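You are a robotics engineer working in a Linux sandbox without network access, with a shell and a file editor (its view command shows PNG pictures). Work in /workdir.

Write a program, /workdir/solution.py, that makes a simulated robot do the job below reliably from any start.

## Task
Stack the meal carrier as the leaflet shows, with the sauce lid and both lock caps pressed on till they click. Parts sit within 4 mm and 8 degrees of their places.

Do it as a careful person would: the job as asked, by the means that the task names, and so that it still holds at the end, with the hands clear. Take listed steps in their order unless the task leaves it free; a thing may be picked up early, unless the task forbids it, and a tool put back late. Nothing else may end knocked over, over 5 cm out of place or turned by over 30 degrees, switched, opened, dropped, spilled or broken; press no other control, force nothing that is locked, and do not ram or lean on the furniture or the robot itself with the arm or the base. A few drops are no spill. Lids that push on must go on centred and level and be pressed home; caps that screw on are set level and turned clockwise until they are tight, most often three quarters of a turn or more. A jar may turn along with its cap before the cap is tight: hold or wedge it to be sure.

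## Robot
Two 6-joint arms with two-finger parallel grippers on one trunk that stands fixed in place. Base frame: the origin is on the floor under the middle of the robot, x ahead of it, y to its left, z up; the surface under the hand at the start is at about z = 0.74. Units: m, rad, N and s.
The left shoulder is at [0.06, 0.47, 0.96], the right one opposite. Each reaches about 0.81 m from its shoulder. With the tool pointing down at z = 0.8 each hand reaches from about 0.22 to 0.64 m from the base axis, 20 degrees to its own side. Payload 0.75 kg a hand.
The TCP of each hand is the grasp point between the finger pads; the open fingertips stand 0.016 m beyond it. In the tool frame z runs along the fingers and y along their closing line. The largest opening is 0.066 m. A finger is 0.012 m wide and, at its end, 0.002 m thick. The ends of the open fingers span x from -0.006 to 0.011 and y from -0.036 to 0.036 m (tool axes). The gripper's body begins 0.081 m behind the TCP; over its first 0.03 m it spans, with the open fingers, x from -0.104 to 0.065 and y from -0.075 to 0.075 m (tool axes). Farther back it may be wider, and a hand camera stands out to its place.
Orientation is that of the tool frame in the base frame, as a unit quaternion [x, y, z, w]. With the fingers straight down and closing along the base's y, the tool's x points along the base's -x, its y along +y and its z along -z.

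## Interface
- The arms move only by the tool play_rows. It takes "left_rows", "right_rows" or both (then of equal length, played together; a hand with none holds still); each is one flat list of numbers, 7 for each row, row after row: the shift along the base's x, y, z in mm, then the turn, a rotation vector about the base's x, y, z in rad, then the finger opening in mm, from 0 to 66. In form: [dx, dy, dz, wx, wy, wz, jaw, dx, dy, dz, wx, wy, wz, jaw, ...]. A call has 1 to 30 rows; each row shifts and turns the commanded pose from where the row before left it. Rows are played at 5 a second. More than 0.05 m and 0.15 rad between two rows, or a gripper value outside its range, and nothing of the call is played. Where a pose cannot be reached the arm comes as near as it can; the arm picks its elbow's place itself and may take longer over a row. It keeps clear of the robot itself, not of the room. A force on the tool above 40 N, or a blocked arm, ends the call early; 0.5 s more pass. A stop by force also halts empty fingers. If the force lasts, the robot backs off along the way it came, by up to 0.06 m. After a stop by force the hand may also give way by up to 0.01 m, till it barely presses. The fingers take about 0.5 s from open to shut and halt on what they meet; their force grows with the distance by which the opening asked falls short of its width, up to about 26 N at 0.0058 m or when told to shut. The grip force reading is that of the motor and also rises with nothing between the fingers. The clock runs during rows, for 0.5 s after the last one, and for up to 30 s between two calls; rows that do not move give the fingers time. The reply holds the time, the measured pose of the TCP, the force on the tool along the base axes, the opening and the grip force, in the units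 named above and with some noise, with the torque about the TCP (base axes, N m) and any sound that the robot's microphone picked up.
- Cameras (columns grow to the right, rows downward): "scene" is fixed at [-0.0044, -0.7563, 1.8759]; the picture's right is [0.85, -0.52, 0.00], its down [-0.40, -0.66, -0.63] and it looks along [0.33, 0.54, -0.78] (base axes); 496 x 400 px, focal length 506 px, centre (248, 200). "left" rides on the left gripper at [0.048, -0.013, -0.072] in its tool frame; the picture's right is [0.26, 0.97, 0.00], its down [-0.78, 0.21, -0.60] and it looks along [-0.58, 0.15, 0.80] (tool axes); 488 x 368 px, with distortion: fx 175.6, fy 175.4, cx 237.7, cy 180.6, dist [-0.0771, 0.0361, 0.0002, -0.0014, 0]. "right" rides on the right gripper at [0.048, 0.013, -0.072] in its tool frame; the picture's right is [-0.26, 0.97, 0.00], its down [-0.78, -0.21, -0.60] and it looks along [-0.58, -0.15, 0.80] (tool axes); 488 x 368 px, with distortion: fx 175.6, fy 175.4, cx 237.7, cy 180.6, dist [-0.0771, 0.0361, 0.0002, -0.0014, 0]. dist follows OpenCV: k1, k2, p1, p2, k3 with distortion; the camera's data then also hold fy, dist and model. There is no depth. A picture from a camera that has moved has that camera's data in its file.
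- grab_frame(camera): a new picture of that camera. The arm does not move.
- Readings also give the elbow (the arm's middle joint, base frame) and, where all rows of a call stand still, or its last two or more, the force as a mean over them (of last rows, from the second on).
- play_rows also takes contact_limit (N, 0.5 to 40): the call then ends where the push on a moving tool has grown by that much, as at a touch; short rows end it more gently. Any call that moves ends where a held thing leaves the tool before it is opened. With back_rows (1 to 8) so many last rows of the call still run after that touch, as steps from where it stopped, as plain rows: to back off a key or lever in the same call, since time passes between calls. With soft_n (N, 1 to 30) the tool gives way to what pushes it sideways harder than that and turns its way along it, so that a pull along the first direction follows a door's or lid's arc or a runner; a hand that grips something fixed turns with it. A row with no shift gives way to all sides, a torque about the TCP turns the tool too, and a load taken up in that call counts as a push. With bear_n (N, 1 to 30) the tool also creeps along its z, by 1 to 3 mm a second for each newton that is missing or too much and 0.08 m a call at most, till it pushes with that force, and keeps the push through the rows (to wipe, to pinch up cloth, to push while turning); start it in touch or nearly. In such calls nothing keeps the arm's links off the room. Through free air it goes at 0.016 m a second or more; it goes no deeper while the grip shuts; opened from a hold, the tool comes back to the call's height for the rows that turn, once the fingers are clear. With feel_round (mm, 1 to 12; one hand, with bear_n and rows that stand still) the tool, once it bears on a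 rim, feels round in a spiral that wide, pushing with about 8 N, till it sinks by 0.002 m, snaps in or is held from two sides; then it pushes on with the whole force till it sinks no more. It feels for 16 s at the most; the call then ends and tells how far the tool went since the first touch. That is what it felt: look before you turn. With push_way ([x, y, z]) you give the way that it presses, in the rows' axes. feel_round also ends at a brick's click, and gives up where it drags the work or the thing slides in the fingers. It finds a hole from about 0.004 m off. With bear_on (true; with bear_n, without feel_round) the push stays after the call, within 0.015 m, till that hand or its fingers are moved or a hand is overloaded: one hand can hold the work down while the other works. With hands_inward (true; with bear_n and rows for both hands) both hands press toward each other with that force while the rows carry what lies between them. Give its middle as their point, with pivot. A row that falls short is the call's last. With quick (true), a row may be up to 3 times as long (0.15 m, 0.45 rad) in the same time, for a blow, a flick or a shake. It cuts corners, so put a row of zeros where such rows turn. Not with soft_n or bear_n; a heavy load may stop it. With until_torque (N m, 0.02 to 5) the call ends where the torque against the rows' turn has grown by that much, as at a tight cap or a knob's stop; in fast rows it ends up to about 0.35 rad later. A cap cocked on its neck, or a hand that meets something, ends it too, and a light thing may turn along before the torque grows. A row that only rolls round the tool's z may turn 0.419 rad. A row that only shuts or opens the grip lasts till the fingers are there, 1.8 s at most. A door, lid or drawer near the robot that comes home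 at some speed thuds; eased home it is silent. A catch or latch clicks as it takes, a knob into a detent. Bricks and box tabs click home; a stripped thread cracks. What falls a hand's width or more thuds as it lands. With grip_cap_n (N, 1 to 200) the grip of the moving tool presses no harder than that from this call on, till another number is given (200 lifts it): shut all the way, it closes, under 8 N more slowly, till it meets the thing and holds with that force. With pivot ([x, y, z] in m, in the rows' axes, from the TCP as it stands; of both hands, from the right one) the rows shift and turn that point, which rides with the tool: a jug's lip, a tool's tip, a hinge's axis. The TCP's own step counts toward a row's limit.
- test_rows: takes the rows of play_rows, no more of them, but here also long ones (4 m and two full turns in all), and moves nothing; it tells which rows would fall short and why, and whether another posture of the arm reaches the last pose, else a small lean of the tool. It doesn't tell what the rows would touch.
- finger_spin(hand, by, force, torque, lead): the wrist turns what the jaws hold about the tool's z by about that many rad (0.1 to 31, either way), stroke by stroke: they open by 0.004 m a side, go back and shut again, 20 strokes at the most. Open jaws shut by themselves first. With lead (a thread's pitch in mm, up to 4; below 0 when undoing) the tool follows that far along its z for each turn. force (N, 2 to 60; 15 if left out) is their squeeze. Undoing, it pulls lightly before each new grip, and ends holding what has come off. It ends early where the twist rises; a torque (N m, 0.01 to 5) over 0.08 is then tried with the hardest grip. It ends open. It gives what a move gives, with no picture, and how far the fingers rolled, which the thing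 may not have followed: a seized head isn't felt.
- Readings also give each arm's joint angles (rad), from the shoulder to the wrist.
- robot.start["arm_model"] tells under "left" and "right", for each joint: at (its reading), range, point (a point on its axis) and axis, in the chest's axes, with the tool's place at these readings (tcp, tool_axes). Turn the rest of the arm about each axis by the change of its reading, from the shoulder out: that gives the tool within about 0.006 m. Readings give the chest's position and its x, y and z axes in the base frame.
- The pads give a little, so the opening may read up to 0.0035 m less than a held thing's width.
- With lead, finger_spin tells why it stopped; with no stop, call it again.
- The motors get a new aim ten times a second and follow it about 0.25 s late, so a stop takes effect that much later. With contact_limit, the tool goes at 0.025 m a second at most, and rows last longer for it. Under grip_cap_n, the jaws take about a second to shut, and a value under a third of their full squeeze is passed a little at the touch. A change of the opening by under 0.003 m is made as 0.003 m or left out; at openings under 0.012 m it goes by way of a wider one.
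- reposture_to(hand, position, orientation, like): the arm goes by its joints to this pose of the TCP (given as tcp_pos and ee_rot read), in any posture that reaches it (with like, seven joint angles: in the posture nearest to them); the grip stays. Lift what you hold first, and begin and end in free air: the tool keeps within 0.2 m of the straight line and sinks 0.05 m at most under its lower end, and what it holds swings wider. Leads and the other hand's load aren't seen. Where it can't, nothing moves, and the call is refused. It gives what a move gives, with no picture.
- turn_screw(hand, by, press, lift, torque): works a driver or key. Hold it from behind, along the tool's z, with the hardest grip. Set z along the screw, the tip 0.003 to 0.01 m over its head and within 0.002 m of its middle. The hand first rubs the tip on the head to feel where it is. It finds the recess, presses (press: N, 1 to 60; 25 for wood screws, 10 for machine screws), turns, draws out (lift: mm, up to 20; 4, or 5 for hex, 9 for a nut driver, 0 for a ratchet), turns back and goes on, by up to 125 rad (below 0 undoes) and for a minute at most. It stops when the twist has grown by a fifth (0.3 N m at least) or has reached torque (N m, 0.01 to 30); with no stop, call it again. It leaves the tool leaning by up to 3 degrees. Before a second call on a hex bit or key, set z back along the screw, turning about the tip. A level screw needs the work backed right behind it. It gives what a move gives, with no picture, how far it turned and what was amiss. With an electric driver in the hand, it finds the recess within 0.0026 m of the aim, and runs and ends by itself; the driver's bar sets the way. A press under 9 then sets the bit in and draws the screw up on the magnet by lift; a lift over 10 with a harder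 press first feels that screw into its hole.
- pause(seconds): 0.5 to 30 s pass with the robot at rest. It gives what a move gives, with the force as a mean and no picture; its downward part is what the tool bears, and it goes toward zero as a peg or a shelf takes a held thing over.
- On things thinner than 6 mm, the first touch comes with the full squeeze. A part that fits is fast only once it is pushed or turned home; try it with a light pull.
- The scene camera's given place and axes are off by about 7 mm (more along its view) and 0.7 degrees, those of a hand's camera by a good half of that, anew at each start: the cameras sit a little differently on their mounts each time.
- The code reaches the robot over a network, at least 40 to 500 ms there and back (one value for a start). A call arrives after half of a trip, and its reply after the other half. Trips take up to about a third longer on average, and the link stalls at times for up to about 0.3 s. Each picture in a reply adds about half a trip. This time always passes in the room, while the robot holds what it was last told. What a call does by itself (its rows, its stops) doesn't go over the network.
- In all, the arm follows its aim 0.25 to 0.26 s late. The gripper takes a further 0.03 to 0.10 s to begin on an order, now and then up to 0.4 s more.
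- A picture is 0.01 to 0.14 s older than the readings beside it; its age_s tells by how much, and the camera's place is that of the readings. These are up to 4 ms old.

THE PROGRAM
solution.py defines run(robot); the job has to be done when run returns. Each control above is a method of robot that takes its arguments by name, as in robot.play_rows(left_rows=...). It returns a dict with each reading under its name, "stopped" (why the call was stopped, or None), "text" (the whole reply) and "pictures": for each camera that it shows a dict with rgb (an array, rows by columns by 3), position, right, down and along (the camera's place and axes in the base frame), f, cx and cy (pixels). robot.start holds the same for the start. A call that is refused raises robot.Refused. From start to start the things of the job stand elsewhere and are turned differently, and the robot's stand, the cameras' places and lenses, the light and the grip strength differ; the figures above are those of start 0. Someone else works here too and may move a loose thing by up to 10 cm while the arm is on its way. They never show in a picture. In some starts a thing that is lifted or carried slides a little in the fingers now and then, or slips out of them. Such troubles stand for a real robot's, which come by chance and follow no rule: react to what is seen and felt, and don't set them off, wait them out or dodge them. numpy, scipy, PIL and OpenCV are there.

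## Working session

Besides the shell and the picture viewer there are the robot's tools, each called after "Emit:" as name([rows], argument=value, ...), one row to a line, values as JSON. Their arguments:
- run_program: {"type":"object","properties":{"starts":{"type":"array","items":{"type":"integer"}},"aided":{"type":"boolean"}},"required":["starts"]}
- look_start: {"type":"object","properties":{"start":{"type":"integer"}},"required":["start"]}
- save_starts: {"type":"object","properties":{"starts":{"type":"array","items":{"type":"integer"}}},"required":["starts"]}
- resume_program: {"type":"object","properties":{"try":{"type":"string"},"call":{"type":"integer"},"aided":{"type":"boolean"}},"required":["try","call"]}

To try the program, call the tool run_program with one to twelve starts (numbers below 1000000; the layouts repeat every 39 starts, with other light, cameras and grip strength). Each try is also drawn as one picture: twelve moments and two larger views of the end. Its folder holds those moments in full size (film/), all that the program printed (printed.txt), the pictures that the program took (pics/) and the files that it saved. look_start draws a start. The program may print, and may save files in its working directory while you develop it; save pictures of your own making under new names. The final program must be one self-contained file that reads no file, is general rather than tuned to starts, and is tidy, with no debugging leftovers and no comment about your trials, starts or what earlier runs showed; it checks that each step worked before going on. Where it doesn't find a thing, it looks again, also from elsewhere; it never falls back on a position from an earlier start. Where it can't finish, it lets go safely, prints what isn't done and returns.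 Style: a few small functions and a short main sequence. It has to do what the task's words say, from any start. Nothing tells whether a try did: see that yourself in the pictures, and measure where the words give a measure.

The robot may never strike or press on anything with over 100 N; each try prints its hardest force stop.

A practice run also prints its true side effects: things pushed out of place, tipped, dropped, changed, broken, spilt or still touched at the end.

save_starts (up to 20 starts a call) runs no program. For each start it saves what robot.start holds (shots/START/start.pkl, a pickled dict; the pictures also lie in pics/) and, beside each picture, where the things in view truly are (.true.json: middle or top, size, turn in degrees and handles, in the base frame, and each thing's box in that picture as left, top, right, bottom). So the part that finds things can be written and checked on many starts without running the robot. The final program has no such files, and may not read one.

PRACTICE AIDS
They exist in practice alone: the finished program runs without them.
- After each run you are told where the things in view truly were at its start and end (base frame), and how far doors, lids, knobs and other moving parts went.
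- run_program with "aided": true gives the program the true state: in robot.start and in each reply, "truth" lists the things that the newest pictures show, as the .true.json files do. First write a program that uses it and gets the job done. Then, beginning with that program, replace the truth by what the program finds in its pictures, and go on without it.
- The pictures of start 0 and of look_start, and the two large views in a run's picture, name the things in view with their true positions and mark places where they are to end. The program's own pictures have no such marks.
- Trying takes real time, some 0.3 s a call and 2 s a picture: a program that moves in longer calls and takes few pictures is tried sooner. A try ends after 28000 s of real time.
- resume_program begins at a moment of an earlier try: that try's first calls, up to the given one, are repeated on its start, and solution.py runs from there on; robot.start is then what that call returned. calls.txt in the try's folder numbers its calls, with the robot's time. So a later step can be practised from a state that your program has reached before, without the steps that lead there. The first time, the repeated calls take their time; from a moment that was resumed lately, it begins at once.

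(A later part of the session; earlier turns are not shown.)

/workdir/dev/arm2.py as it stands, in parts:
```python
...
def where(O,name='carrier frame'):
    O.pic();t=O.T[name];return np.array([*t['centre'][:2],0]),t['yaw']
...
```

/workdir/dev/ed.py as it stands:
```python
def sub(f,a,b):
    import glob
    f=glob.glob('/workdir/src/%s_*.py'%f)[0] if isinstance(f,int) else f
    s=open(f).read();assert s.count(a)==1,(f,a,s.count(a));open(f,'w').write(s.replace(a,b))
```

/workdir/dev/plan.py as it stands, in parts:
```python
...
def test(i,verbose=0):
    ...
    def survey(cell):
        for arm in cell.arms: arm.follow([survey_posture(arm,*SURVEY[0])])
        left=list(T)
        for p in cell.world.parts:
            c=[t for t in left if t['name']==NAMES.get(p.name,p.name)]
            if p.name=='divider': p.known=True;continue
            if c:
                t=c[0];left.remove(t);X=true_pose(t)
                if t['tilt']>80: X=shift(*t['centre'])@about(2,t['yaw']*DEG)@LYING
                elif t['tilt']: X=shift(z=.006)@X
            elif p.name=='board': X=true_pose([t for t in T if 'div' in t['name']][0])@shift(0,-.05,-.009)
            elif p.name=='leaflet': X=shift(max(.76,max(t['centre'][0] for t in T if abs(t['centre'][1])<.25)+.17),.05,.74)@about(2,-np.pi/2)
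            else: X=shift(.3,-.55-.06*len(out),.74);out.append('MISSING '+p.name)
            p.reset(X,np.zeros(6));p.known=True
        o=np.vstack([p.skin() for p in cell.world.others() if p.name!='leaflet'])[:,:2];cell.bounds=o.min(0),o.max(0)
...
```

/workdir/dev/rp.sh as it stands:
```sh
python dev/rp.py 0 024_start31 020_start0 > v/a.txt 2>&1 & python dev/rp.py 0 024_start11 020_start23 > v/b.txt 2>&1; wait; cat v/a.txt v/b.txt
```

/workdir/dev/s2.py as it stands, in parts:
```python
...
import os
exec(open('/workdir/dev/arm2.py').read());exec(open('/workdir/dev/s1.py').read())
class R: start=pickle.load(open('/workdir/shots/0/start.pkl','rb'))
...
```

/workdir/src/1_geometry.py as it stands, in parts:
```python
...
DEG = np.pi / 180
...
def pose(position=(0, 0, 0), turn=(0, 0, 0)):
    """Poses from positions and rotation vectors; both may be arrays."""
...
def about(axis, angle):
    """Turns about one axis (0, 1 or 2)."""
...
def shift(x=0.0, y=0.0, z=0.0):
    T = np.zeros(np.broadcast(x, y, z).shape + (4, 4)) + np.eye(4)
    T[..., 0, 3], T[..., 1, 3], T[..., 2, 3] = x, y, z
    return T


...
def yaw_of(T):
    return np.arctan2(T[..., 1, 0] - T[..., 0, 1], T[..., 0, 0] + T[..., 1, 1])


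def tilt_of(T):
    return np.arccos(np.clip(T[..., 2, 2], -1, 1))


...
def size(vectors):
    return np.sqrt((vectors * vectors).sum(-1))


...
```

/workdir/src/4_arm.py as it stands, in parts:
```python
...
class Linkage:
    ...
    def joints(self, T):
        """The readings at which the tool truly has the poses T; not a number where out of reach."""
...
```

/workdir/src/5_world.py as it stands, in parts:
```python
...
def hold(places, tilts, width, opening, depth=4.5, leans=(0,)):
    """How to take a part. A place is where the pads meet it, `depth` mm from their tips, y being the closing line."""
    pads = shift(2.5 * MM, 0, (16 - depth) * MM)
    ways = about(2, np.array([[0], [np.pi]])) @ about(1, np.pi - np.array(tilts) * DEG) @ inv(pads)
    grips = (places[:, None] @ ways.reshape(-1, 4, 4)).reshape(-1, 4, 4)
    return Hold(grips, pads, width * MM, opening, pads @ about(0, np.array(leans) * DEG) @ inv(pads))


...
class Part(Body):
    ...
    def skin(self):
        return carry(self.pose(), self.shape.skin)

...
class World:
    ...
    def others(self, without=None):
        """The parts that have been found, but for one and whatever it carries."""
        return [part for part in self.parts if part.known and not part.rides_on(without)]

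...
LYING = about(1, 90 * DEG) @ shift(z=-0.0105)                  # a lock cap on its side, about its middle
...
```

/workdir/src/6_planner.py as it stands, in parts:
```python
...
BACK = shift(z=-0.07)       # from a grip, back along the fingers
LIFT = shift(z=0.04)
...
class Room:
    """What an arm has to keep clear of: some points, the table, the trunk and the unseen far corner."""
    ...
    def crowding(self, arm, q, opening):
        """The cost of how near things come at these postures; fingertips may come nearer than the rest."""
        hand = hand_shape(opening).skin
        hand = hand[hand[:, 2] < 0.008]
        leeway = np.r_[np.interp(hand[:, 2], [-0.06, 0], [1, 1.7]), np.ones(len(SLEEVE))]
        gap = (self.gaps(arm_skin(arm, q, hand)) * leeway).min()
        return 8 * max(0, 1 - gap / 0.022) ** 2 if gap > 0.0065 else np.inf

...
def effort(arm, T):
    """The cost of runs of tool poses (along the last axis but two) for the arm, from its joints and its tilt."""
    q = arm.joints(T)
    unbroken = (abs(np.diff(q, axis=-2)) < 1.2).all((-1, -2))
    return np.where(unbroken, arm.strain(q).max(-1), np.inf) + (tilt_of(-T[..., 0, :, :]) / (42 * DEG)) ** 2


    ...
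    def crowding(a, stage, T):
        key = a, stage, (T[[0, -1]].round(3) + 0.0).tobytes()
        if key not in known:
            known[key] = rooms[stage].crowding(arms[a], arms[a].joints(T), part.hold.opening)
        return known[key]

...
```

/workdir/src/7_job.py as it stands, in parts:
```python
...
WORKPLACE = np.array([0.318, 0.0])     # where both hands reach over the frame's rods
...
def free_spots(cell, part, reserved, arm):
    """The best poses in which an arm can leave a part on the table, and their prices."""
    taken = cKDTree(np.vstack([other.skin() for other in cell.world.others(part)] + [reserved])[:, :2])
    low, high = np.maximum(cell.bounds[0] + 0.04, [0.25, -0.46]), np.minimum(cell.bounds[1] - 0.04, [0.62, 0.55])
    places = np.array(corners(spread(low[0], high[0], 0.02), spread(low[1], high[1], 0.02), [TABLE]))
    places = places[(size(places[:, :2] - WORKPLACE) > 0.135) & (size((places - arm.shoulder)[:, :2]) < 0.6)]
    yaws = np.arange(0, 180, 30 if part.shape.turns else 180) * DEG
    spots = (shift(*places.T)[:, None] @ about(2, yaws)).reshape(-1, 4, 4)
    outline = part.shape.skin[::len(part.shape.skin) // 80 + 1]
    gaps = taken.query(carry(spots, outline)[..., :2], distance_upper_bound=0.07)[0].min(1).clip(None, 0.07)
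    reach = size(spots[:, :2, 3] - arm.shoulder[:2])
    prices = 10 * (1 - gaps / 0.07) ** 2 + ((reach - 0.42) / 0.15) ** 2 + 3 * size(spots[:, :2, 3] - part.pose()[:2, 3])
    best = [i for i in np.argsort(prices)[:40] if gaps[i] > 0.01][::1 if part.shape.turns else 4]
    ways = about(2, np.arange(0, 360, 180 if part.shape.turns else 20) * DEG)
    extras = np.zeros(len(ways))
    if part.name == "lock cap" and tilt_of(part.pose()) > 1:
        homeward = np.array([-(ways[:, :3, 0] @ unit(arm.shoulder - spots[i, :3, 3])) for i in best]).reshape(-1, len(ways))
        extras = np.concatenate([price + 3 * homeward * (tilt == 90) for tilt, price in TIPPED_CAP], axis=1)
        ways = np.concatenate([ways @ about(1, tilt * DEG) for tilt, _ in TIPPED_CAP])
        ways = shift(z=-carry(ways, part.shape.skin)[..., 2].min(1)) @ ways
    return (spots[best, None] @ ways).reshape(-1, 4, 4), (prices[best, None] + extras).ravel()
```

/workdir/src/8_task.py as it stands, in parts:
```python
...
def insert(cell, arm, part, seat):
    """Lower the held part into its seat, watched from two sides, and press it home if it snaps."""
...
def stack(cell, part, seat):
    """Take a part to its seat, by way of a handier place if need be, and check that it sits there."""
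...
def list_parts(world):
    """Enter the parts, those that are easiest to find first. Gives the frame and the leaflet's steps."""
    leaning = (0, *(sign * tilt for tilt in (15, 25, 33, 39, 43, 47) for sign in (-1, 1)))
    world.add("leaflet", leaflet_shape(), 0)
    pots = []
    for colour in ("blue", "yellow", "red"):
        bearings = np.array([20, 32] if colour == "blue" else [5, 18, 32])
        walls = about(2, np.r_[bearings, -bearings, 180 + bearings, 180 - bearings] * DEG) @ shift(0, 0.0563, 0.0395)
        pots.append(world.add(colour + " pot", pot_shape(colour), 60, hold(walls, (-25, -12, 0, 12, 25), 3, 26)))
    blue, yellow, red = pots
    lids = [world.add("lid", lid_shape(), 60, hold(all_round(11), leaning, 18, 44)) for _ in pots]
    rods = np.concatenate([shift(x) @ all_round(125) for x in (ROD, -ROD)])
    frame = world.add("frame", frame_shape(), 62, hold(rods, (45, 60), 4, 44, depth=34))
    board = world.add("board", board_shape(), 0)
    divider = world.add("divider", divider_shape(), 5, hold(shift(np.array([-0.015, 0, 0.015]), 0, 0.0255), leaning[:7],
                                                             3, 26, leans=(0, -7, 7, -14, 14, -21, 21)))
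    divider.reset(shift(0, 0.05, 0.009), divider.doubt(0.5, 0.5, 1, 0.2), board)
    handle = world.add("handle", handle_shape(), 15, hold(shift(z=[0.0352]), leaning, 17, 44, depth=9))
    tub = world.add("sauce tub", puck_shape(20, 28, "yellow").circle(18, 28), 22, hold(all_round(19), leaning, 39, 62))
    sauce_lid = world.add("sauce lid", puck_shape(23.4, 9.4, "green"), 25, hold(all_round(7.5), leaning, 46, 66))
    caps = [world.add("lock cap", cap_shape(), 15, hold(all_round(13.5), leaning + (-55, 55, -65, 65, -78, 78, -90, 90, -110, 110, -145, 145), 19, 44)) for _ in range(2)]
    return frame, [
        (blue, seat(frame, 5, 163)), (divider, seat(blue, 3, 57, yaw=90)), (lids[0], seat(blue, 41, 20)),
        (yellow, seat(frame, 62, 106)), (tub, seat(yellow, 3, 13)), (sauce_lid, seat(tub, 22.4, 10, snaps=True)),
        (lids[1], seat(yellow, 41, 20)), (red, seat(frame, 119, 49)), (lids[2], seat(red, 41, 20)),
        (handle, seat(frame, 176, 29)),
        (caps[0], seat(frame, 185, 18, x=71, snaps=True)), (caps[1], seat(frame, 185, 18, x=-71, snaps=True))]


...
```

View /workdir/shots/1/pics/000_scene.png

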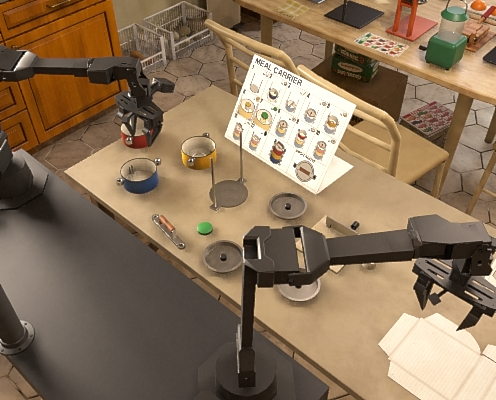

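```bash
cd /workdir; python - <<'E'
import sys; sys.path.insert(0,'/workdir/dev')
from ed import sub
sub('/workdir/dev/plan.py',"X=shift(*t['centre'])@about(2,t['yaw']*DEG)@LYING","b=[u for u in T if 'board' in u['name']][0]['centre'];X=max((shift(*t['centre'])@about(2,(t['yaw']+k)*DEG)@LYING for k in(90,-90)),key=lambda X:X[:3,2]@(X[:3,3]-b))")
sub(8,"19, 44)) for _ in range(2)]","19, 38)) for _ in range(2)]")
E
(timeout 570 python dev/plan.py "[1,35,27,31,25]" 1 > v/a.txt 2>&1 & timeout 570 python dev/plan.py "[17,3,9,10,13,36]" 1 > v/b.txt 2>&1; wait; tail -n 20 v/a.txt v/b.txt)
```

```text
==> v/a.txt <==
1 ( han:l0 ) ( sl:r0 ) fra:l60 pot:l25 div:r15 lid:r25 pot:l0 st:r0 sl:r0 lid:r25 pot:l0 lid:r15 han:l15 ( cap:r20 ) ( cap:r35 ) cap:r15 cap:r15 sim 665 pics 171 cpu 35
35 ( han:l0 ) fra:r45 pot:l12 div:r15 lid:r0 pot:l12 st:r0 ( sl:r15 ) sl:r0 lid:r25 pot:l0 lid:r15 han:l15 cap:r15 ( cap:r35 ) cap:r15 sim 638 pics 165 cpu 52
27 ( han:l0 ) fra:r45 pot:l12 div:r26~21 lid:r0 pot:l12 st:r0 sl:r0 lid:r39 pot:l0 lid:r15 han:l15 cap:r15 cap:r25 sim 565 pics 153 cpu 38
31 ( han:l0 ) ( st:l0 ) fra:r45 pot:l12 div:r15 lid:r0 pot:l0 st:l0 ( sl:r15 ) sl:r0 lid:r25 pot:l0 lid:r15 han:l15 cap:r43 cap:r15 sim 631 pics 165 cpu 53
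25 fra:l60 pot:l25 div:r15 lid:r25 pot:l12 ( st:r39 ) st:r0 ( sl:r39 ) sl:r0 lid:r25 pot:l0 lid:r15 han:l25 cap:r15 cap:r15 sim 613 pics 159 cpu 50

==> v/b.txt <==
17 ( han:l0 ) fra:r60 pot:l25 div:r15 lid:r25 pot:l0 ( st:r33 ) st:r0 ( sl:r25 ) sl:r0 lid:r25 pot:l0 lid:r15 han:l15 cap:r15 ( cap:r35 ) cap:r15 sim 668 pics 171 cpu 45
3 ( lid:l15 ) ( lid:r15 ) ( han:l0 ) fra:l60 pot:l25 div:r15 lid:l0 pot:l0 st:r0 ( sl:r33 ) ( sl:r15 ) ( sl:r15 ) !!sauce lid: no grip suits its place ( sl:r15 ) ( sl:r15 ) ( sl:r15 ) !!sauce lid: no grip suits its place ( sl:r15 ) ( sl:r15 ) ( sl:r15 ) !!sauce lid: no grip suits its place ( sl:r15 ) ( sl:r15 ) ( sl:r15 ) !!sauce lid: no grip suits its place ( sl:r15 ) ( sl:r15 ) ( sl:r15 ) !!sauce lid: no grip suits its place !!Stopped: gave up on the sauce lid. Not stacked: sauce lid, lid, red pot, lid, handle, lock cap, lock cap. sim 671 pics 171 cpu 196
9 ( han:l15 ) fra:l45 pot:l25 div:r15 lid:r25 pot:l0 ( st:r15 ) st:r0 ( sl:r25 ) sl:r0 lid:r25 pot:l0 lid:r15 han:l15 cap:r25 cap:r0 sim 634 pics 165 cpu 43
10 ( lid:l15 ) ( han:l15 ) fra:l45 pot:l25 div:r15 lid:l0 pot:l0 ( st:r43 ) st:r0 ( sl:r33 ) sl:r0 lid:r25 pot:l0 lid:r15 han:l15 cap:r15 cap:r15 sim 674 pics 171 cpu 50
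13 ( han:r0 ) fra:r60 pot:l25 div:r17~7 lid:r25 pot:l12 st:r0 ( sl:r33 ) sl:r0 lid:r25 pot:l0 lid:r15 han:r15 cap:r15 cap:r15 sim 620 pics 159 cpu 38
36 ( han:l0 ) fra:l60 pot:l25 div:r15 lid:r25 pot:l0 ( st:r25 ) st:r0 sl:r0 lid:r25 pot:l0 lid:r15 han:l15 cap:r25 cap:r15 sim 616 pics 159 cpu 27
```

```bash
cd /workdir; cat > dev/p3.py <<'E'
from plan import *
import lib,builtins
ch=lib.choose;N=[];P=builtins.print
def choose2(arms,world,part,courses,prices=0):
    r=ch(arms,world,part,courses,prices)
    if r is None and part.name==sys.argv[2]:
        N.append(1)
        if len(N)>=int(sys.argv[3]):
            grips=part.hold.grips
            takes=part.pose()@grips
            takes=np.stack([takes,takes@BACK@shift(z=.035),takes@BACK,LIFT@takes],axis=1)
            puts=courses[:,None]@grips[:,None]
            puts=np.concatenate([puts,puts[:,:,-1:]@np.array([BACK@shift(z=.035),BACK])],axis=2)
            rooms=[Room([o.skin() for o in world.others(w)]) for w in (None,part)]
            P(part.name,part.pose()[:3,3],len(courses),'seat',courses[0,-1,:3,3])
            for a in arms:
                e=effort(a,takes);p=effort(a,puts)
                for tilt in sorted(set((tilt_of(-takes[:,0])/DEG).round())):
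                    gs=np.where((tilt_of(-takes[:,0])/DEG).round()==tilt)[0]
                    tk=[e[g]+rooms[0].crowding(a,a.joints(takes[g,:3]),part.hold.opening) for g in gs if np.isfinite(e[g])]
                    pu=[p[c,g]+rooms[1].crowding(a,a.joints(puts[c,g]),part.hold.opening) for g in gs[[0,len(gs)//2-1,len(gs)//2,-1]] for c in range(len(courses)) if np.isfinite(p[c,g])]
                    P(a.side,tilt,'takes',len(tk),np.isfinite(tk).sum(),'%.1f'%min(tk+[99]),'puts',len(pu),np.isfinite(pu).sum(),'%.1f'%min(pu+[99]))
            P([(o.name,o.pose()[:2,3].round(3).tolist(),round(yaw_of(o.pose())/DEG)) for o in world.others()])
            raise SystemExit
    return r
lib.choose=choose2
test(int(sys.argv[1]),1)
E
timeout 550 python dev/p3.py 3 "sauce lid" 2 2>&1 | tail -40
```

```text
sauce lid [ 0.4977 -0.0604  0.74  ] 24 seat [ 0.3198 -0.0025  0.8274]
left 0.0 takes 0 0 99.0 puts 88 16 2.2
left 15.0 takes 0 0 99.0 puts 60 0 99.0
left 25.0 takes 0 0 99.0 puts 52 0 99.0
left 33.0 takes 7 2 3.7 puts 54 0 99.0
left 39.0 takes 9 3 4.6 puts 52 0 99.0
left 43.0 takes 10 1 5.7 puts 44 0 99.0
left 47.0 takes 8 1 6.2 puts 42 0 99.0
right 0.0 takes 0 0 99.0 puts 88 16 2.1
right 15.0 takes 21 18 1.1 puts 64 0 99.0
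right 25.0 takes 18 14 1.5 puts 58 0 99.0
right 33.0 takes 20 14 2.2 puts 54 0 99.0
right 39.0 takes 16 2 3.7 puts 52 0 99.0
right 43.0 takes 16 2 4.4 puts 44 0 99.0
right 47.0 takes 16 0 99.0 puts 44 0 99.0
[('leaflet', [0.768, 0.12], -89), ('blue pot', [0.32, -0.003], -145), ('yellow pot', [0.32, -0.003], 35), ('red pot', [0.362, 0.541], 169), ('lid', [0.32, -0.003], 95), ('lid', [0.418, -0.356], -20), ('lid', [0.317, -0.248], -91), ('frame', [0.32, -0.003], -145), ('board', [0.488, -0.204], -86), ('divider', [0.32, -0.003], -55), ('handle', [0.418, 0.235], 30), ('sauce tub', [0.32, -0.003], -55), ('sauce lid', [0.498, -0.06], 20), ('lock cap', [0.495, -0.386], -64), ('lock cap', [0.591, -0.336], -97)]
```

```bash
cd /workdir; python - <<'E'
import sys; sys.path.insert(0,'/workdir/dev')
from ed import sub
sub(7,"""    places = places[(size(places[:, :2] - WORKPLACE) > 0.135) & (size((places - arm.shoulder)[:, :2]) < 0.6)]
""","""    off_work, off_shoulder, off_now = (size(places[:, :2] - p[:2]) for p in (WORKPLACE, arm.shoulder, part.pose()[:, 3]))
    places = places[(off_work > 0.135) & (off_shoulder < 0.575) & (off_now > 0.03)]
""")
E
(timeout 570 python dev/plan.py "[3,0,2,4,5,7,8,11,12,14]" 1 > v/a.txt 2>&1 & timeout 570 python dev/plan.py "[15,16,18,19,20,21,22,23,24,26]" 1 > v/b.txt 2>&1; wait; tail -n 20 v/a.txt v/b.txt)
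```

```text
==> v/a.txt <==
3 ( lid:l15 ) ( lid:r15 ) ( han:l0 ) fra:l60 pot:l25 div:r15 lid:l0 pot:l0 st:r0 ( sl:r33 ) sl:r0 lid:r25 pot:l0 lid:r15 han:l15 cap:r0 cap:r15 sim 659 pics 171 cpu 48
0 ( lid:l25 ) ( han:l15 ) fra:l60 pot:l25 div:r15 lid:l25 pot:l0 st:r0 sl:r0 lid:r25 pot:l0 lid:r15 han:l15 cap:r15 cap:r15 sim 609 pics 159 cpu 31
2 ( han:l15 ) fra:r60 pot:l25 div:r15 lid:r0 pot:l0 ( st:r25 ) st:r0 sl:r0 lid:r0 pot:l0 lid:r15 han:l15 cap:r15 cap:r15 sim 623 pics 159 cpu 39
4 ( pot:l0 ) ( han:l15 ) fra:r45 pot:l12 div:r15 lid:r0 pot:l12 ( st:r25 ) st:r0 sl:r0 lid:r0 pot:l0 lid:r15 han:l15 cap:r15 cap:r15 sim 621 pics 165 cpu 43
5 ( pot:l0 ) ( han:l15 ) ( cap:l15 ) fra:r45 pot:l12 div:r15 lid:r0 pot:l0 st:r0 sl:r0 lid:r0 pot:l0 lid:r15 han:l15 cap:l0 cap:r15 sim 629 pics 165 cpu 44
7 ( han:l15 ) fra:r45 pot:l12 div:r15 lid:r0 pot:l0 st:r0 sl:r0 lid:r0 pot:l0 lid:r15 han:l15 cap:r15 cap:r15 sim 578 pics 153 cpu 36
8 ( pot:l0 ) ( han:r0 ) fra:r45 pot:l12 div:r15 lid:r25 pot:l12 st:r0 sl:r0 lid:r25 pot:l0 lid:r15 han:r25 cap:r15 cap:r33 sim 600 pics 159 cpu 43
11 ( han:l0 ) ( st:l15 ) fra:l60 pot:l25 div:r15 lid:r25 pot:l0 st:l0 sl:r0 lid:r25 pot:l0 lid:r15 han:l15 cap:r33 cap:r25 sim 599 pics 159 cpu 41
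12 ( han:l0 ) ( cap:l0 ) fra:l60 pot:l25 div:r15 lid:r25 pot:l0 ( st:r33 ) st:r0 sl:r0 lid:r25 pot:l0 lid:r15 han:l15 cap:l15 cap:r25 sim 639 pics 165 cpu 37
14 ( han:l0 ) ( cap:l0 ) fra:l60 pot:l25 div:r15 lid:r25 pot:l0 ( st:r15 ) st:r0 sl:r0 lid:r25 pot:l0 lid:r15 han:l15 cap:l15 cap:r25 sim 647 pics 165 cpu 36

==> v/b.txt <==
15 ( han:r15 ) ( han:r0 ) fra:r60 pot:l12 div:r15 lid:r0 pot:l12 st:r0 ( sl:r39 ) sl:r0 lid:r0 pot:l0 lid:r15 han:r15 cap:r33 cap:r15 sim 622 pics 165 cpu 30
16 ( han:l15 ) fra:r45 pot:l12 div:r15 lid:r0 pot:l12 ( st:r33 ) st:r0 sl:r0 lid:r25 pot:l0 lid:r15 han:l15 cap:r15 cap:r15 sim 605 pics 159 cpu 35
18 fra:l60 pot:l12 div:r15 lid:r0 pot:l0 st:l0 sl:r0 lid:r0 pot:l0 lid:r15 han:l15 cap:r15 cap:r33 sim 533 pics 147 cpu 30
19 ( pot:l0 ) ( han:r0 ) ( cap:r0 ) fra:r45 pot:l25 div:r15 lid:r0 pot:l0 ( st:r33 ) st:r0 sl:r0 lid:r0 pot:l0 lid:r15 han:r15 cap:r15 cap:r15 sim 647 pics 171 cpu 37
20 ( pot:l0 ) ( han:r0 ) fra:r45 pot:l25 div:r15 lid:r0 pot:l0 st:r0 sl:r0 lid:r25 pot:l0 lid:r15 han:r15 cap:r33 cap:r15 sim 607 pics 159 cpu 37
21 ( han:l15 ) fra:r45 pot:l12 div:r15 lid:r25 pot:l0 st:r0 sl:r0 lid:r0 pot:l0 lid:r15 han:l15 cap:r15 cap:r15 sim 589 pics 153 cpu 36
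22 ( han:l0 ) fra:l45 pot:l25 div:r15 lid:r25 pot:l0 ( st:r15 ) st:r0 sl:r0 lid:r25 pot:l0 lid:r15 han:l15 cap:r15 cap:r25 sim 614 pics 159 cpu 35
23 ( lid:l15 ) ( han:l0 ) fra:l60 pot:l25 div:r15 lid:l0 pot:l0 st:r0 ( sl:r33 ) sl:r0 lid:r25 pot:l0 lid:r15 han:l15 cap:r15 cap:r15 sim 636 pics 165 cpu 40
24 ( lid:l25 ) ( han:l0 ) fra:l60 pot:l25 div:r15 lid:l0 pot:l0 ( st:r39 ) st:r0 sl:r0 lid:r25 pot:l0 lid:r15 han:l15 cap:r0 cap:r15 sim 632 pics 165 cpu 43
26 ( pot:l0 ) ( han:r0 ) fra:r45 pot:l12 div:r15 lid:r0 pot:l12 st:r0 sl:r0 lid:r0 pot:l0 lid:r15 han:r15 cap:r15 cap:r15 sim 603 pics 159 cpu 38
```

```bash
cd /workdir; tail -n 1 runs/024_start31/log.txt; cat dev/sv.py; ls runs | tr '\n' ' '; timeout 500 sh dev/rp.sh 2>&1 | tail -60 | cut -c1-200
```

```text
 563 1058.5 end cpu 237
"""offline survey test on the 019 logs"""
from lib import *
NAMES={'blue pot':'blue carrier pot','yellow pot':'yellow carrier pot','red pot':'red carrier pot','lid':'carrier lid','frame':'carrier frame','handle':'carrier handle','leaflet':'meal carrier leaflet','board':'drying board','divider':'pot divider'}
def load(i): return pickle.load(open('/workdir/data/%d.pkl'%i,'rb'))
def err(p,T):
    c=[t for t in T if t['name']==NAMES.get(p.name,p.name)]
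    if not c: return 'none'
    X=p.pose();m=carry(X,(p.shape.skin.min(0)+p.shape.skin.max(0))[None]/2)[0] if p.name=='lock cap' else X[:3,3]
    t=min(c,key=lambda t:size(m[:2]-t['centre'][:2]))
    return ((m[:2]-t['centre'][:2])/MM).round().astype(int).tolist()+([round((yaw_of(X)/DEG-t['yaw']+90)%180-90)] if p.shape.turns else [])+(['tilt %d/%d'%(tilt_of(X)/DEG,t['tilt'])] if t['tilt'] or tilt_of(X)>.03 else [])
def good(p,T):
    e=err(p,T)
    return e!='none' and max(map(abs,e[:2]))<12 and not isinstance(e[-1],str) and (len(e)<3 or abs(e[2])<4)
class Rb: pass
def do(run):
    T,P=load(run);rb=Rb();rb.start=P[0][1];cell=Cell(rb);list_parts(cell.world);t0=time.time();out=[]
    def sweep(cell,arm):
        V=[]
        for e in P:
            if arm.side==e[0]:
                arm.read(e[1]);V.append(View(arm,e[2]))
        return V
    Cell.find=lambda c,p:print('MISSING',p.name);Cell.sweep=sweep;Arm.line=Arm.follow=lambda *a,**k:True
    s0=ORIG
    def search(w,p,c,*a,**k):
        r=s0(w,p,c,*a,**k);p.r=r[0];return r
    World.search=search
    cell.survey()
    print(run,' '.join('%s:%02d%s'%(p.name[:2]+p.name[-1],p.r*100,'' if good(p,T) else '!%s'%err(p,T)) for p in cell.world.parts if hasattr(p,'r')),'%.0fs'%(time.time()-t0),flush=True)
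    return cell
ORIG=World.search
if __name__=='__main__':
    R=sorted(glob.glob('/workdir/runs/019_*'))
    for i in eval(sys.argv[1]): do(i)
002_start1 004_start0 005_start0 006_start0 006_start39 007_start0 008_start0 009_start0 010_start0 011_start0 012_start0 013_start0 014_start0 015_start0 016_start0 017_start0 018_start0 019_start0 019_start1 019_start11 019_start13 019_start17 019_start23 019_start3 019_start31 019_start35 019_start5 019_start7 019_start9 020_start0 020_start11 020_start23 020_start7 021_start41 021_start43 021_start45 021_start47 021_start49 021_start51 021_start53 021_start54 021_start55 021_start57 021_start58 021_start59 022_start60 022_start61 022_start63 022_start64 022_start65 022_start66 022_start67 022_start68 022_start69 022_start71 022_start72 022_start73 023_start75 023_start76 023_start77 024_start0 024_start1 024_start11 024_start13 024_start17 024_start27 024_start3 024_start31 024_start36 024_start5 024_start6 024_start7 024_start31 n 26 rms [0.58 0.45 1.15 1.09 0.64] bad [(219, 'yellow pot', [-0.0, -0.7, 1.3, 1.7, -0.2]), (242, 'yellow pot', [1.1, -0.4, 0.8, 0.9, -0.3]), (404, 'red pot', [0.9, -0.6, 0.5, 1.8, -0.2]),
  rivals []
020_start0 n 14 rms [0.46 0.38 1.31 0.47 0.65] bad [(98, 'blue pot', [1.0, 0.3, 2.3, -1.2, 0.1])] 
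  rivals []
024_start11 n 17 rms [6.56 1.93 2.26 0.41 4.91] bad [(330, 'sauce lid', [-15.0, 6.3, -2.9, 0.0, 12.0]), (341, 'sauce lid', [-16.0, 3.2, -1.4, 0.0, 10.3]), (344, 'sauce lid', [-15.6, 3.0, 2.3, 0.0, 0.3
  rivals []
020_start23 n 20 rms [0.63 0.82 1.8  0.54 1.86] bad [(327, 'lid', [1.1, 2.2, 1.2, 0.0, 1.1]), (370, 'red pot', [-1.3, -0.5, 2.8, -0.7, -4.6])] 
  rivals []
```

Emit:
run_program(starts=[0,1,3,11,13,27], aided=true)

```text
start 0: the program ran to its end; ended at 1127 s after 580 calls; force stops 0; side effects: none; picture: runs/025_start0/film.png
truly, at the start (base frame, m): carrier frame middle [0.535, 0.021, 0.839], turned 15.0 degrees; blue carrier pot middle [0.328, 0.234, 0.767], turned -77.0 degrees; yellow carrier pot middle [0.535, 0.222, 0.767], turned -124.0 degrees; red carrier pot middle [0.518, 0.421, 0.767], turned 176.0 degrees; carrier lid middle [0.312, -0.123, 0.748], turned -87.0 degrees; carrier lid middle [0.579, -0.147, 0.748], turned 0.0 degrees; carrier lid middle [0.325, -0.267, 0.748], turned 4.0 degrees; pot divider middle [0.604, -0.316, 0.766], turned -60.0 degrees; sauce tub middle [0.318, -0.412, 0.754], turned 57.0 degrees; carrier handle middle [0.364, 0.036, 0.762], turned -65.0 degrees; sauce lid middle [0.539, -0.292, 0.754], turned 122.0 degrees; lock cap middle [0.481, -0.113, 0.75], turned -116.0 degrees; lock cap middle [0.396, -0.422, 0.75], turned 42.0 degrees; meal carrier leaflet middle [0.764, 0.06, 0.873], turned -87.0 degrees
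truly, at the end (base frame, m): carrier frame middle [0.318, 0.012, 0.839], turned 1.0 degrees; blue carrier pot middle [0.318, 0.011, 0.772], turned 1.0 degrees; yellow carrier pot middle [0.318, 0.013, 0.829], turned -179.0 degrees; red carrier pot middle [0.319, 0.011, 0.886], turned -179.0 degrees; carrier lid middle [0.317, 0.013, 0.851], turned -150.0 degrees; carrier lid middle [0.319, 0.011, 0.908], turned 29.0 degrees; carrier lid middle [0.319, 0.011, 0.794], turned -87.0 degrees; carrier handle middle [0.318, 0.012, 0.938], turned -179.0 degrees; lock cap middle [0.389, 0.013, 0.935], turned -100.0 degrees; lock cap middle [0.247, 0.012, 0.935], turned -32.0 degrees; white pizza box lid flap middle [0.4, -0.625, 0.741], turned to 0.0 degrees (shut 90.0, open 0.0); drying board middle [0.557, -0.343, 0.751], turned -60.0 degrees; white pizza box left lid wing middle [0.304, -0.722, 0.741], turned to 0.0 degrees (shut 90.0, open 0.0); white pizza box lid middle [0.4, -0.725, 0.741], turned to 0.0 degrees (shut 90.0, open 0.0)
truly, parts that move: white pizza box lid flap turns from 90 (shut) to 0 (open) degrees: 0 at the start, 0 to 0 on the way, 0 at the end; white pizza box left lid wing turns from 90 (shut) to 0 (open) degrees: 0 at the start, 0 to 0 on the way, 0 at the end; white pizza box right lid wing turns from 90 (shut) to 0 (open) degrees: 0 at the start, 0 to 0 on the way, 0 at the end; white pizza box lid turns from 90 (shut) to 0 (open) degrees: 0 at the start, 0 to 0 on the way, 0 at the end
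divider: it is not where it was
lid: it slipped out of the fingers
handle: it does not sit right

start 1: the program ran to its end; ended at 1093 s after 589 calls; force stops 0; side effects: none; picture: runs/025_start1/film.png
truly, at the start (base frame, m): carrier frame middle [0.533, 0.036, 0.839], turned -172.0 degrees; blue carrier pot middle [0.386, 0.286, 0.767], turned 174.0 degrees; yellow carrier pot middle [0.592, 0.227, 0.767], turned 25.0 degrees; red carrier pot middle [0.528, 0.466, 0.767], turned 28.0 degrees; carrier lid middle [0.332, -0.136, 0.748], turned -92.0 degrees; carrier lid middle [0.607, -0.143, 0.748], turned -61.0 degrees; carrier lid middle [0.397, -0.35, 0.748], turned -103.0 degrees; pot divider middle [0.627, -0.326, 0.766], turned -89.0 degrees; sauce tub middle [0.587, -0.45, 0.754], turned 136.0 degrees; carrier handle middle [0.297, 0.056, 0.762], turned -100.0 degrees; sauce lid middle [0.377, -0.017, 0.745], turned 109.0 degrees; lock cap middle [0.678, -0.341, 0.749], turned -88.0 degrees; white pizza box left lid wing middle [0.354, -0.722, 0.741], turned to 0.0 degrees (shut 90.0, open 0.0); white pizza box left back ear middle [0.344, -0.832, 0.741], turned to 0.0 degrees (shut 90.0, open 0.0); white pizza box lid middle [0.45, -0.726, 0.741], turned to 0.0 degrees (shut 90.0, open 0.0); white pizza box back wall middle [0.45, -0.831, 0.741], turned to -0.0 degrees (shut 90.0, open 0.0)
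truly, at the end (base frame, m): carrier frame middle [0.305, 0.0, 0.839], turned -173.0 degrees; blue carrier pot middle [0.306, 0.0, 0.772], turned -173.0 degrees; yellow carrier pot middle [0.305, 0.0, 0.829], turned 7.0 degrees; red carrier pot middle [0.305, 0.0, 0.886], turned 7.0 degrees; carrier lid middle [0.306, 0.001, 0.794], turned -144.0 degrees; carrier lid middle [0.305, 0.001, 0.851], turned 37.0 degrees; carrier lid middle [0.305, 0.0, 0.908], turned 83.0 degrees; carrier handle middle [0.305, 0.001, 0.938], turned -173.0 degrees; lock cap middle [0.375, 0.009, 0.935], turned -81.0 degrees; lock cap middle [0.234, -0.009, 0.935], turned -123.0 degrees; white pizza box lid flap middle [0.45, -0.625, 0.741], turned to 0.0 degrees (shut 90.0, open 0.0); white pizza box left lid wing middle [0.354, -0.722, 0.741], turned to 0.0 degrees (shut 90.0, open 0.0); drying board middle [0.576, -0.327, 0.751], turned -89.0 degrees; white pizza box lid middle [0.45, -0.726, 0.741], turned to 0.0 degrees (shut 90.0, open 0.0)
truly, parts that move: white pizza box left lid wing turns from 90 (shut) to 0 (open) degrees: 0 at the start, 0 to 0 on the way, 0 at the end; white pizza box left back ear turns from 90 (shut) to 0 (open) degrees: 0 at the start, 0 to 0 on the way, 0 at the end; white pizza box lid turns from 90 (shut) to 0 (open) degrees: 0 at the start, 0 to 0 on the way, 0 at the end; white pizza box back wall turns from 90 (shut) to 0 (open) degrees: -0 at the start, -0 to -0 on the way, -0 at the end; white pizza box lid flap turns from 90 (shut) to 0 (open) degrees: 0 at the start, 0 to 0 on the way, 0 at the end; white pizza box right lid wing turns from 90 (shut) to 0 (open) degrees: 0 at the start, 0 to 0 on the way, 0 at the end
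handle: it does not sit right

start 3: the program ran to its end; ended at 1027 s after 619 calls; force stops 0; side effects: none; picture: runs/025_start3/film.png
truly, at the start (base frame, m): carrier frame middle [0.489, 0.124, 0.839], turned -176.0 degrees; blue carrier pot middle [0.353, 0.352, 0.767], turned 59.0 degrees; yellow carrier pot middle [0.564, 0.359, 0.767], turned 93.0 degrees; red carrier pot middle [0.362, 0.541, 0.767], turned 169.0 degrees; carrier lid middle [0.351, -0.029, 0.748], turned -96.0 degrees; carrier lid middle [0.503, -0.021, 0.748], turned -89.0 degrees; carrier lid middle [0.317, -0.248, 0.748], turned -91.0 degrees; pot divider middle [0.538, -0.201, 0.766], turned -86.0 degrees; sauce tub middle [0.475, -0.122, 0.761], turned -87.0 degrees; carrier handle middle [0.317, 0.135, 0.762], turned -78.0 degrees; sauce lid middle [0.614, -0.062, 0.745], turned -37.0 degrees; lock cap middle [0.495, -0.386, 0.75], turned -64.0 degrees; lock cap middle [0.591, -0.336, 0.75], turned -97.0 degrees; drying board middle [0.488, -0.204, 0.751], turned -86.0 degrees
truly, at the end (base frame, m): carrier frame middle [0.314, -0.006, 0.839], turned -146.0 degrees; blue carrier pot middle [0.315, -0.006, 0.772], turned -146.0 degrees; yellow carrier pot middle [0.315, -0.006, 0.829], turned 34.0 degrees; red carrier pot middle [0.314, -0.006, 0.886], turned -146.0 degrees; carrier lid middle [0.314, -0.007, 0.794], turned -77.0 degrees; carrier lid middle [0.314, -0.007, 0.851], turned -174.0 degrees; carrier lid middle [0.314, -0.005, 0.908], turned 61.0 degrees; carrier handle middle [0.314, -0.006, 0.938], turned 34.0 degrees; lock cap middle [0.255, -0.046, 0.935], turned -135.0 degrees; lock cap middle [0.373, 0.033, 0.935], turned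 -50.0 degrees; white pizza box lid flap middle [0.4, -0.525, 0.741], turned to 0.0 degrees (shut 90.0, open 0.0); white pizza box left lid wing middle [0.304, -0.622, 0.741], turned to 0.0 degrees (shut 90.0, open 0.0); white pizza box lid middle [0.4, -0.626, 0.741], turned to 0.0 degrees (shut 90.0, open 0.0); white pizza box right lid wing middle [0.495, -0.622, 0.741], turned to 0.0 degrees (shut 90.0, open 0.0); drying board middle [0.487, -0.204, 0.751], turned -87.0 degrees; white pizza box left back ear middle [0.294, -0.732, 0.741], turned to 0.0 degrees (shut 90.0, open 0.0)
truly, parts that move: white pizza box lid flap turns from 90 (shut) to 0 (open) degrees: 0 at the start, 0 to 0 on the way, 0 at the end; white pizza box left lid wing turns from 90 (shut) to 0 (open) degrees: 0 at the start, 0 to 0 on the way, 0 at the end; white pizza box lid turns from 90 (shut) to 0 (open) degrees: 0 at the start, 0 to 0 on the way, 0 at the end; white pizza box right lid wing turns from 90 (shut) to 0 (open) degrees: 0 at the start, 0 to 0 on the way, 0 at the end; white pizza box left back ear turns from 90 (shut) to 0 (open) degrees: 0 at the start, 0 to 0 on the way, 0 at the end

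start 11: the program ran to its end; ended at 983 s after 538 calls; force stops 0; side effects: none; picture: runs/025_start11/film.png
truly, at the start (base frame, m): carrier frame middle [0.604, 0.11, 0.839], turned -178.0 degrees; blue carrier pot middle [0.357, 0.287, 0.767], turned -104.0 degrees; yellow carrier pot middle [0.616, 0.306, 0.767], turned 18.0 degrees; red carrier pot middle [0.431, 0.484, 0.767], turned 169.0 degrees; carrier lid middle [0.372, -0.156, 0.748], turned -84.0 degrees; carrier lid middle [0.523, -0.088, 0.748], turned -89.0 degrees; carrier lid middle [0.358, -0.376, 0.748], turned 27.0 degrees; pot divider middle [0.585, -0.26, 0.766], turned -90.0 degrees; sauce tub middle [0.467, 0.044, 0.754], turned 116.0 degrees; carrier handle middle [0.37, 0.087, 0.762], turned -82.0 degrees; sauce lid middle [0.485, -0.339, 0.753], turned 104.0 degrees; lock cap middle [0.699, -0.192, 0.75], turned 36.0 degrees; lock cap middle [0.643, -0.129, 0.75], turned -108.0 degrees
truly, at the end (base frame, m): carrier frame middle [0.318, 0.007, 0.839], turned -161.0 degrees; blue carrier pot middle [0.319, 0.007, 0.772], turned 19.0 degrees; yellow carrier pot middle [0.318, 0.006, 0.829], turned 19.0 degrees; red carrier pot middle [0.319, 0.008, 0.886], turned -161.0 degrees; carrier lid middle [0.319, 0.008, 0.794], turned -100.0 degrees; carrier lid middle [0.319, 0.008, 0.908], turned -56.0 degrees; carrier lid middle [0.319, 0.007, 0.851], turned -44.0 degrees; carrier handle middle [0.318, 0.007, 0.938], turned -161.0 degrees; lock cap middle [0.251, -0.016, 0.935], turned 62.0 degrees; lock cap middle [0.384, 0.031, 0.935], turned -120.0 degrees; white pizza box lid flap middle [0.45, -0.575, 0.741], turned to 0.0 degrees (shut 90.0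, open 0.0); white pizza box left lid wing middle [0.354, -0.672, 0.741], turned to 0.0 degrees (shut 90.0, open 0.0); white pizza box lid middle [0.45, -0.675, 0.741], turned to 0.0 degrees (shut 90.0, open 0.0); drying board middle [0.536, -0.26, 0.751], turned -90.0 degrees
truly, parts that move: white pizza box lid flap turns from 90 (shut) to 0 (open) degrees: 0 at the start, 0 to 0 on the way, 0 at the end; white pizza box left lid wing turns from 90 (shut) to 0 (open) degrees: 0 at the start, 0 to 0 on the way, 0 at the end; white pizza box lid turns from 90 (shut) to 0 (open) degrees: 0 at the start, 0 to 0 on the way, 0 at the end; white pizza box right lid wing turns from 90 (shut) to 0 (open) degrees: 0 at the start, 0 to 0 on the way, 0 at the end
sauce tub: it is not where it was

start 13: the program ran to its end; ended at 809 s after 508 calls; force stops 0; side effects: none; picture: runs/025_start13/film.png
truly, at the start (base frame, m): carrier frame middle [0.515, -0.005, 0.839], turned -16.0 degrees; blue carrier pot middle [0.386, 0.216, 0.767], turned -97.0 degrees; yellow carrier pot middle [0.585, 0.221, 0.767], turned 164.0 degrees; red carrier pot middle [0.469, 0.393, 0.767], turned 4.0 degrees; carrier lid middle [0.377, -0.181, 0.748], turned -90.0 degrees; carrier lid middle [0.55, -0.172, 0.748], turned -178.0 degrees; carrier lid middle [0.375, -0.319, 0.748], turned -2.0 degrees; pot divider middle [0.675, -0.334, 0.766], turned -91.0 degrees; sauce tub middle [0.622, -0.494, 0.754], turned 178.0 degrees; carrier handle middle [0.336, -0.018, 0.762], turned -82.0 degrees; sauce lid middle [0.656, -0.141, 0.745], turned 16.0 degrees; lock cap middle [0.454, -0.446, 0.75], turned 159.0 degrees; lock cap middle [0.315, -0.416,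 0.75], turned -122.0 degrees; drying board middle [0.625, -0.333, 0.751], turned -91.0 degrees
truly, at the end (base frame, m): carrier frame middle [0.316, 0.003, 0.839], turned -2.0 degrees; blue carrier pot middle [0.317, 0.003, 0.772], turned -2.0 degrees; yellow carrier pot middle [0.317, 0.004, 0.829], turned 178.0 degrees; red carrier pot middle [0.316, 0.003, 0.886], turned 179.0 degrees; carrier lid middle [0.317, 0.003, 0.908], turned 133.0 degrees; carrier lid middle [0.317, 0.003, 0.794], turned -75.0 degrees; carrier lid middle [0.317, 0.004, 0.851], turned -153.0 degrees; carrier handle middle [0.316, 0.004, 0.938], turned -2.0 degrees; lock cap middle [0.245, 0.005, 0.935], turned -83.0 degrees; lock cap middle [0.387, 0.001, 0.935], turned 55.0 degrees; white pizza box lid flap middle [0.45, -0.675, 0.741], turned to 0.0 degrees (shut 90.0, open 0.0)
truly, parts that move: white pizza box lid flap turns from 90 (shut) to 0 (open) degrees: 0 at the start, 0 to 0 on the way, 0 at the end; white pizza box right lid wing turns from 90 (shut) to 0 (open) degrees: 0 at the start, 0 to 0 on the way, 0 at the end; white pizza box left lid wing turns from 90 (shut) to 0 (open) degrees: 0 at the start, 0 to 0 on the way, 0 at the end; white pizza box lid turns from 90 (shut) to 0 (open) degrees: 0 at the start, 0 to 0 on the way, 0 at the end

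start 27: the program ran to its end; ended at 820 s after 548 calls; force stops 0; side effects: none; picture: runs/025_start27/film.png
truly, at the start (base frame, m): carrier frame middle [0.446, -0.011, 0.839], turned 97.0 degrees; blue carrier pot middle [0.365, 0.18, 0.767], turned -90.0 degrees; yellow carrier pot middle [0.587, 0.228, 0.767], turned 167.0 degrees; red carrier pot middle [0.396, 0.372, 0.767], turned 78.0 degrees; carrier lid middle [0.353, -0.2, 0.748], turned -92.0 degrees; carrier lid middle [0.625, -0.034, 0.748], turned 74.0 degrees; carrier lid middle [0.411, -0.344, 0.748], turned -91.0 degrees; pot divider middle [0.703, -0.302, 0.766], turned -80.0 degrees; sauce tub middle [0.427, -0.452, 0.754], turned -109.0 degrees; carrier handle middle [0.304, -0.017, 0.762], turned -93.0 degrees; sauce lid middle [0.481, -0.221, 0.745], turned -129.0 degrees; lock cap middle [0.613, -0.463, 0.75], turned 21.0 degrees; lock cap middle [0.605, -0.142, 0.75], turned -35.0 degrees
truly, at the end (base frame, m): carrier frame middle [0.311, 0.004, 0.839], turned 153.0 degrees; blue carrier pot middle [0.312, 0.003, 0.772], turned -27.0 degrees; yellow carrier pot middle [0.312, 0.004, 0.829], turned 153.0 degrees; red carrier pot middle [0.311, 0.003, 0.886], turned 153.0 degrees; carrier lid middle [0.312, 0.003, 0.794], turned -89.0 degrees; carrier lid middle [0.311, 0.002, 0.908], turned 122.0 degrees; carrier lid middle [0.312, 0.004, 0.851], turned -41.0 degrees; carrier handle middle [0.311, 0.003, 0.938], turned -27.0 degrees; lock cap middle [0.248, 0.036, 0.935], turned -5.0 degrees; lock cap middle [0.374, -0.028, 0.935], turned 45.0 degrees; white pizza box lid flap middle [0.45, -0.675, 0.741], turned to 0.0 degrees (shut 90.0, open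 0.0)
truly, parts that move: white pizza box lid flap turns from 90 (shut) to 0 (open) degrees: 0 at the start, 0 to 0 on the way, 0 at the end; white pizza box right lid wing turns from 90 (shut) to 0 (open) degrees: 0 at the start, 0 to 0 on the way, 0 at the end; white pizza box lid turns from 90 (shut) to 0 (open) degrees: 0 at the start, 0 to 0 on the way, 0 at the end
red pot: it slipped out of the fingers
```

```bash
cd /workdir; cat v/sv.txt | cut -c1-220; awk 'NR%12==1' v/mon.txt | head -30; for i in 0 1 3 11 13 27; do echo == $i; grep -nE '!!|end cpu|heard: [^N]|stopped: [^N]' runs/025_start$i/log.txt | cut -c1-200; done
```

```text
0 let:56 blt:46 yet:49 ret:52 lid:72 lid:70 lid:69 fre:55 bod:53 hae:46 sab:52 sad:61 lop:53 lop:49 84s
1 let:41 blt:46 yet:52 ret:53 lid:66 lid:65 lid:64 fre:53 bod:53 hae:42 sab:27 sad:65 lop:43 lop:41![-1, -6, 'tilt 90/89'] 88s
3 let:54 blt:40 yet:52 ret:49 lid:64 lid:62 lid:59 fre:60 bod:54 hae:47 sab:35![4, -3, 'tilt 21/27'] sad:64 lop:44 lop:39 242s
5 let:46 blt:45 yet:46 ret:48 lid:70 lid:64 lid:62 fre:64 bod:58 hae:55 sab:36![-6, -1, 'tilt 0/18'] sad:70 lop:51 lop:31![-3, -1, 'tilt 89/0'] 246s
6 let:52 blt:50 yet:50 ret:34 lid:65 lid:58 lid:56 fre:53 bod:58 hae:37 sab:46 sad:63 lop:51 lop:48 77s
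7 let:55 blt:50 yet:58 ret:54 lid:64 lid:62 lid:59 fre:59 bod:58 hae:56 sab:38 sad:66 lop:49 lop:46 81s
9 let:41 blt:42 yet:45 ret:47 lid:65 lid:62 lid:60 fre:64 bod:57 hae:52 sab:40 sad:67 lop:51 lop:44 88s
11 let:45 blt:44 yet:51 ret:44 lid:59 lid:59 lid:59 fre:55 bod:49 hae:45 sab:39 sad:39![-2, -3, 'tilt 12/20'] lop:41 lop:40 87s
13 let:44 blt:52 yet:52 ret:43 lid:67 lid:67 lid:62 fre:57 bod:62 hae:50 sab:27 sad:60 lop:51 lop:45 85s
23 let:55 blt:59 yet:56 ret:54 lid:66 lid:64 lid:63 fre:58 bod:55 hae:46 sab:41 sad:58 lop:44 lop:37 83s
27 let:42 blt:43 yet:44 ret:44 lid:66 lid:55 lid:47 fre:52 bod:52 hae:44 sab:32 sad:57 lop:46 lop:34 90s
31 let:61 blt:49 yet:51 ret:45 lid:65 lid:60 lid:60 fre:52 bod:41 hae:42 sab:45 sad:34![-2, -10, 'tilt 0/14'] lop:40 lop:37 85s
35 let:60 blt:57 yet:54 ret:56 lid:67 lid:67 lid:62 fre:58 bod:59 hae:48 sab:50 sad:61 lop:46 lop:45![4, -6, 'tilt 90/89'] 85s
36 let:40 blt:52 yet:48 ret:47 lid:66 lid:64 lid:60 fre:56 bod:62 hae:48 sab:32![-6, -9, 'tilt 19/17'] sad:57 lop:54 lop:34 84s
2 let:56 blt:45 yet:51 ret:45 lid:65 lid:59 lid:57 fre:50 bod:49 hae:44 sab:41 sad:55 lop:44 lop:40 85s
4 let:53![4, -12, -1] blt:45 yet:47 ret:41 lid:52 lid:51 lid:50 fre:47 bod:43 hae:42 sab:20 sad:57 lop:31 lop:29 84s
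8 let:55 blt:44 yet:52 ret:56 lid:63 lid:60 lid:54 fre:47 bod:49 hae:42 sab:43 sad:56 lop:41 lop:35 82s
10 let:47 blt:39 yet:49 ret:50 lid:65 lid:62 lid:61 fre:53 bod:61 hae:47 sab:39 sad:62 lop:46 lop:42 81s
12 let:48 blt:50 yet:52 ret:56 lid:71 lid:69 lid:61 fre:51 bod:62 hae:46 sab:42 sad:51 lop:54 lop:50 85s
14 let:58 blt:47 yet:56 ret:43 lid:67 lid:65 lid:64 fre:61 bod:61 hae:54 sab:47 sad:50 lop:56 lop:44 82s
MISSING sauce tub
15 let:35 blt:44 yet:35 ret:34 lid:57 lid:48 lid:45 fre:45 bod:39 hae:36 sab:19![-580, 534] sad:43 lop:35 lop:29![4, -6, 'tilt 89/0'] 84s
16 let:48 blt:48 yet:47 ret:51 lid:61 lid:55 lid:52 fre:58 bod:56 hae:53 sab:43 sad:54 lop:38 lop:37 82s
09:53:19 343 1.08 1.47 1.47 3/130 19073
09:56:20 1238 1.41 1.37 1.42 3/158 19203
09:59:21 1952 11.87 5.93 3.15 12/157 19275
10:02:23 2161 9.77 7.70 4.34 10/157 19348
10:05:24 1940 3.35 6.32 4.46 2/157 19420
10:08:25 1983 1.49 4.20 3.97 3/158 19494
10:11:25 1951 2.28 3.25 3.63 2/160 19568
10:14:26 1971 2.09 2.76 3.37 8/158 19640
10:17:27 1975 2.21 2.52 3.17 6/160 19714
10:20:27 1971 2.36 2.41 3.00 2/158 19786
10:23:27 2015 1.71 2.02 2.73 3/160 19860
10:26:28 1547 1.37 1.86 2.56 2/149 19942
10:29:28 1378 1.40 1.67 2.36 6/146 20026
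10:32:29 589 0.16 1.01 1.98 1/135 20127
== 0
62: 115  241.7 !! divider: it is not where it was
179: 307  631.6    * play_rows stopped: None heard: snap 
193: 325  665.4    * play_rows stopped: stopped in row 5 (right hand): the held thing left the tool; the commanded pose is now the measured one heard: thud 
194: 325  665.4 !! lid: it slipped out of the fingers
278: 476  933.7 !! handle: it does not sit right
317: 543 1054.7    * play_rows stopped: None heard: snap 
340: 573 1111.1    * play_rows stopped: None heard: snap 
346: 580 1126.5 end cpu 212
== 1
169: 287  561.0    * play_rows stopped: None heard: snap 
262: 433  813.4 !! handle: it does not sit right
301: 505  933.5    * play_rows stopped: None heard: snap 
353: 582 1078.6    * play_rows stopped: None heard: snap 
359: 589 1092.8 end cpu 209
== 3
221: 407  716.7    * play_rows stopped: None heard: snap 
324: 577  965.3    * play_rows stopped: None heard: snap 
346: 612 1014.9    * play_rows stopped: None heard: snap 
352: 619 1027.2 end cpu 218
== 11
136: 238  455.2 !! sauce tub: it is not where it was
190: 320  620.9    * play_rows stopped: None heard: snap 
299: 496  912.5    * play_rows stopped: None heard: snap 
321: 531  968.6    * play_rows stopped: None heard: snap 
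327: 538  983.0 end cpu 206
== 13
169: 298  492.9    * play_rows stopped: None heard: snap 
272: 464  740.0    * play_rows stopped: None heard: snap 
294: 501  796.2    * play_rows stopped: None heard: snap 
300: 508  808.5 end cpu 193
== 27
163: 293  467.2    * play_rows stopped: None heard: snap 
202: 358  557.0    * play_rows stopped: stopped in row 6 (left hand): the held thing left the tool; the commanded pose is now the measured one heard: None 
203: 358  557.0 !! red pot: it slipped out of the fingers
283: 503  754.5    * play_rows stopped: None heard: snap 
306: 541  807.7    * play_rows stopped: None heard: snap 
312: 548  820.0 end cpu 202
```

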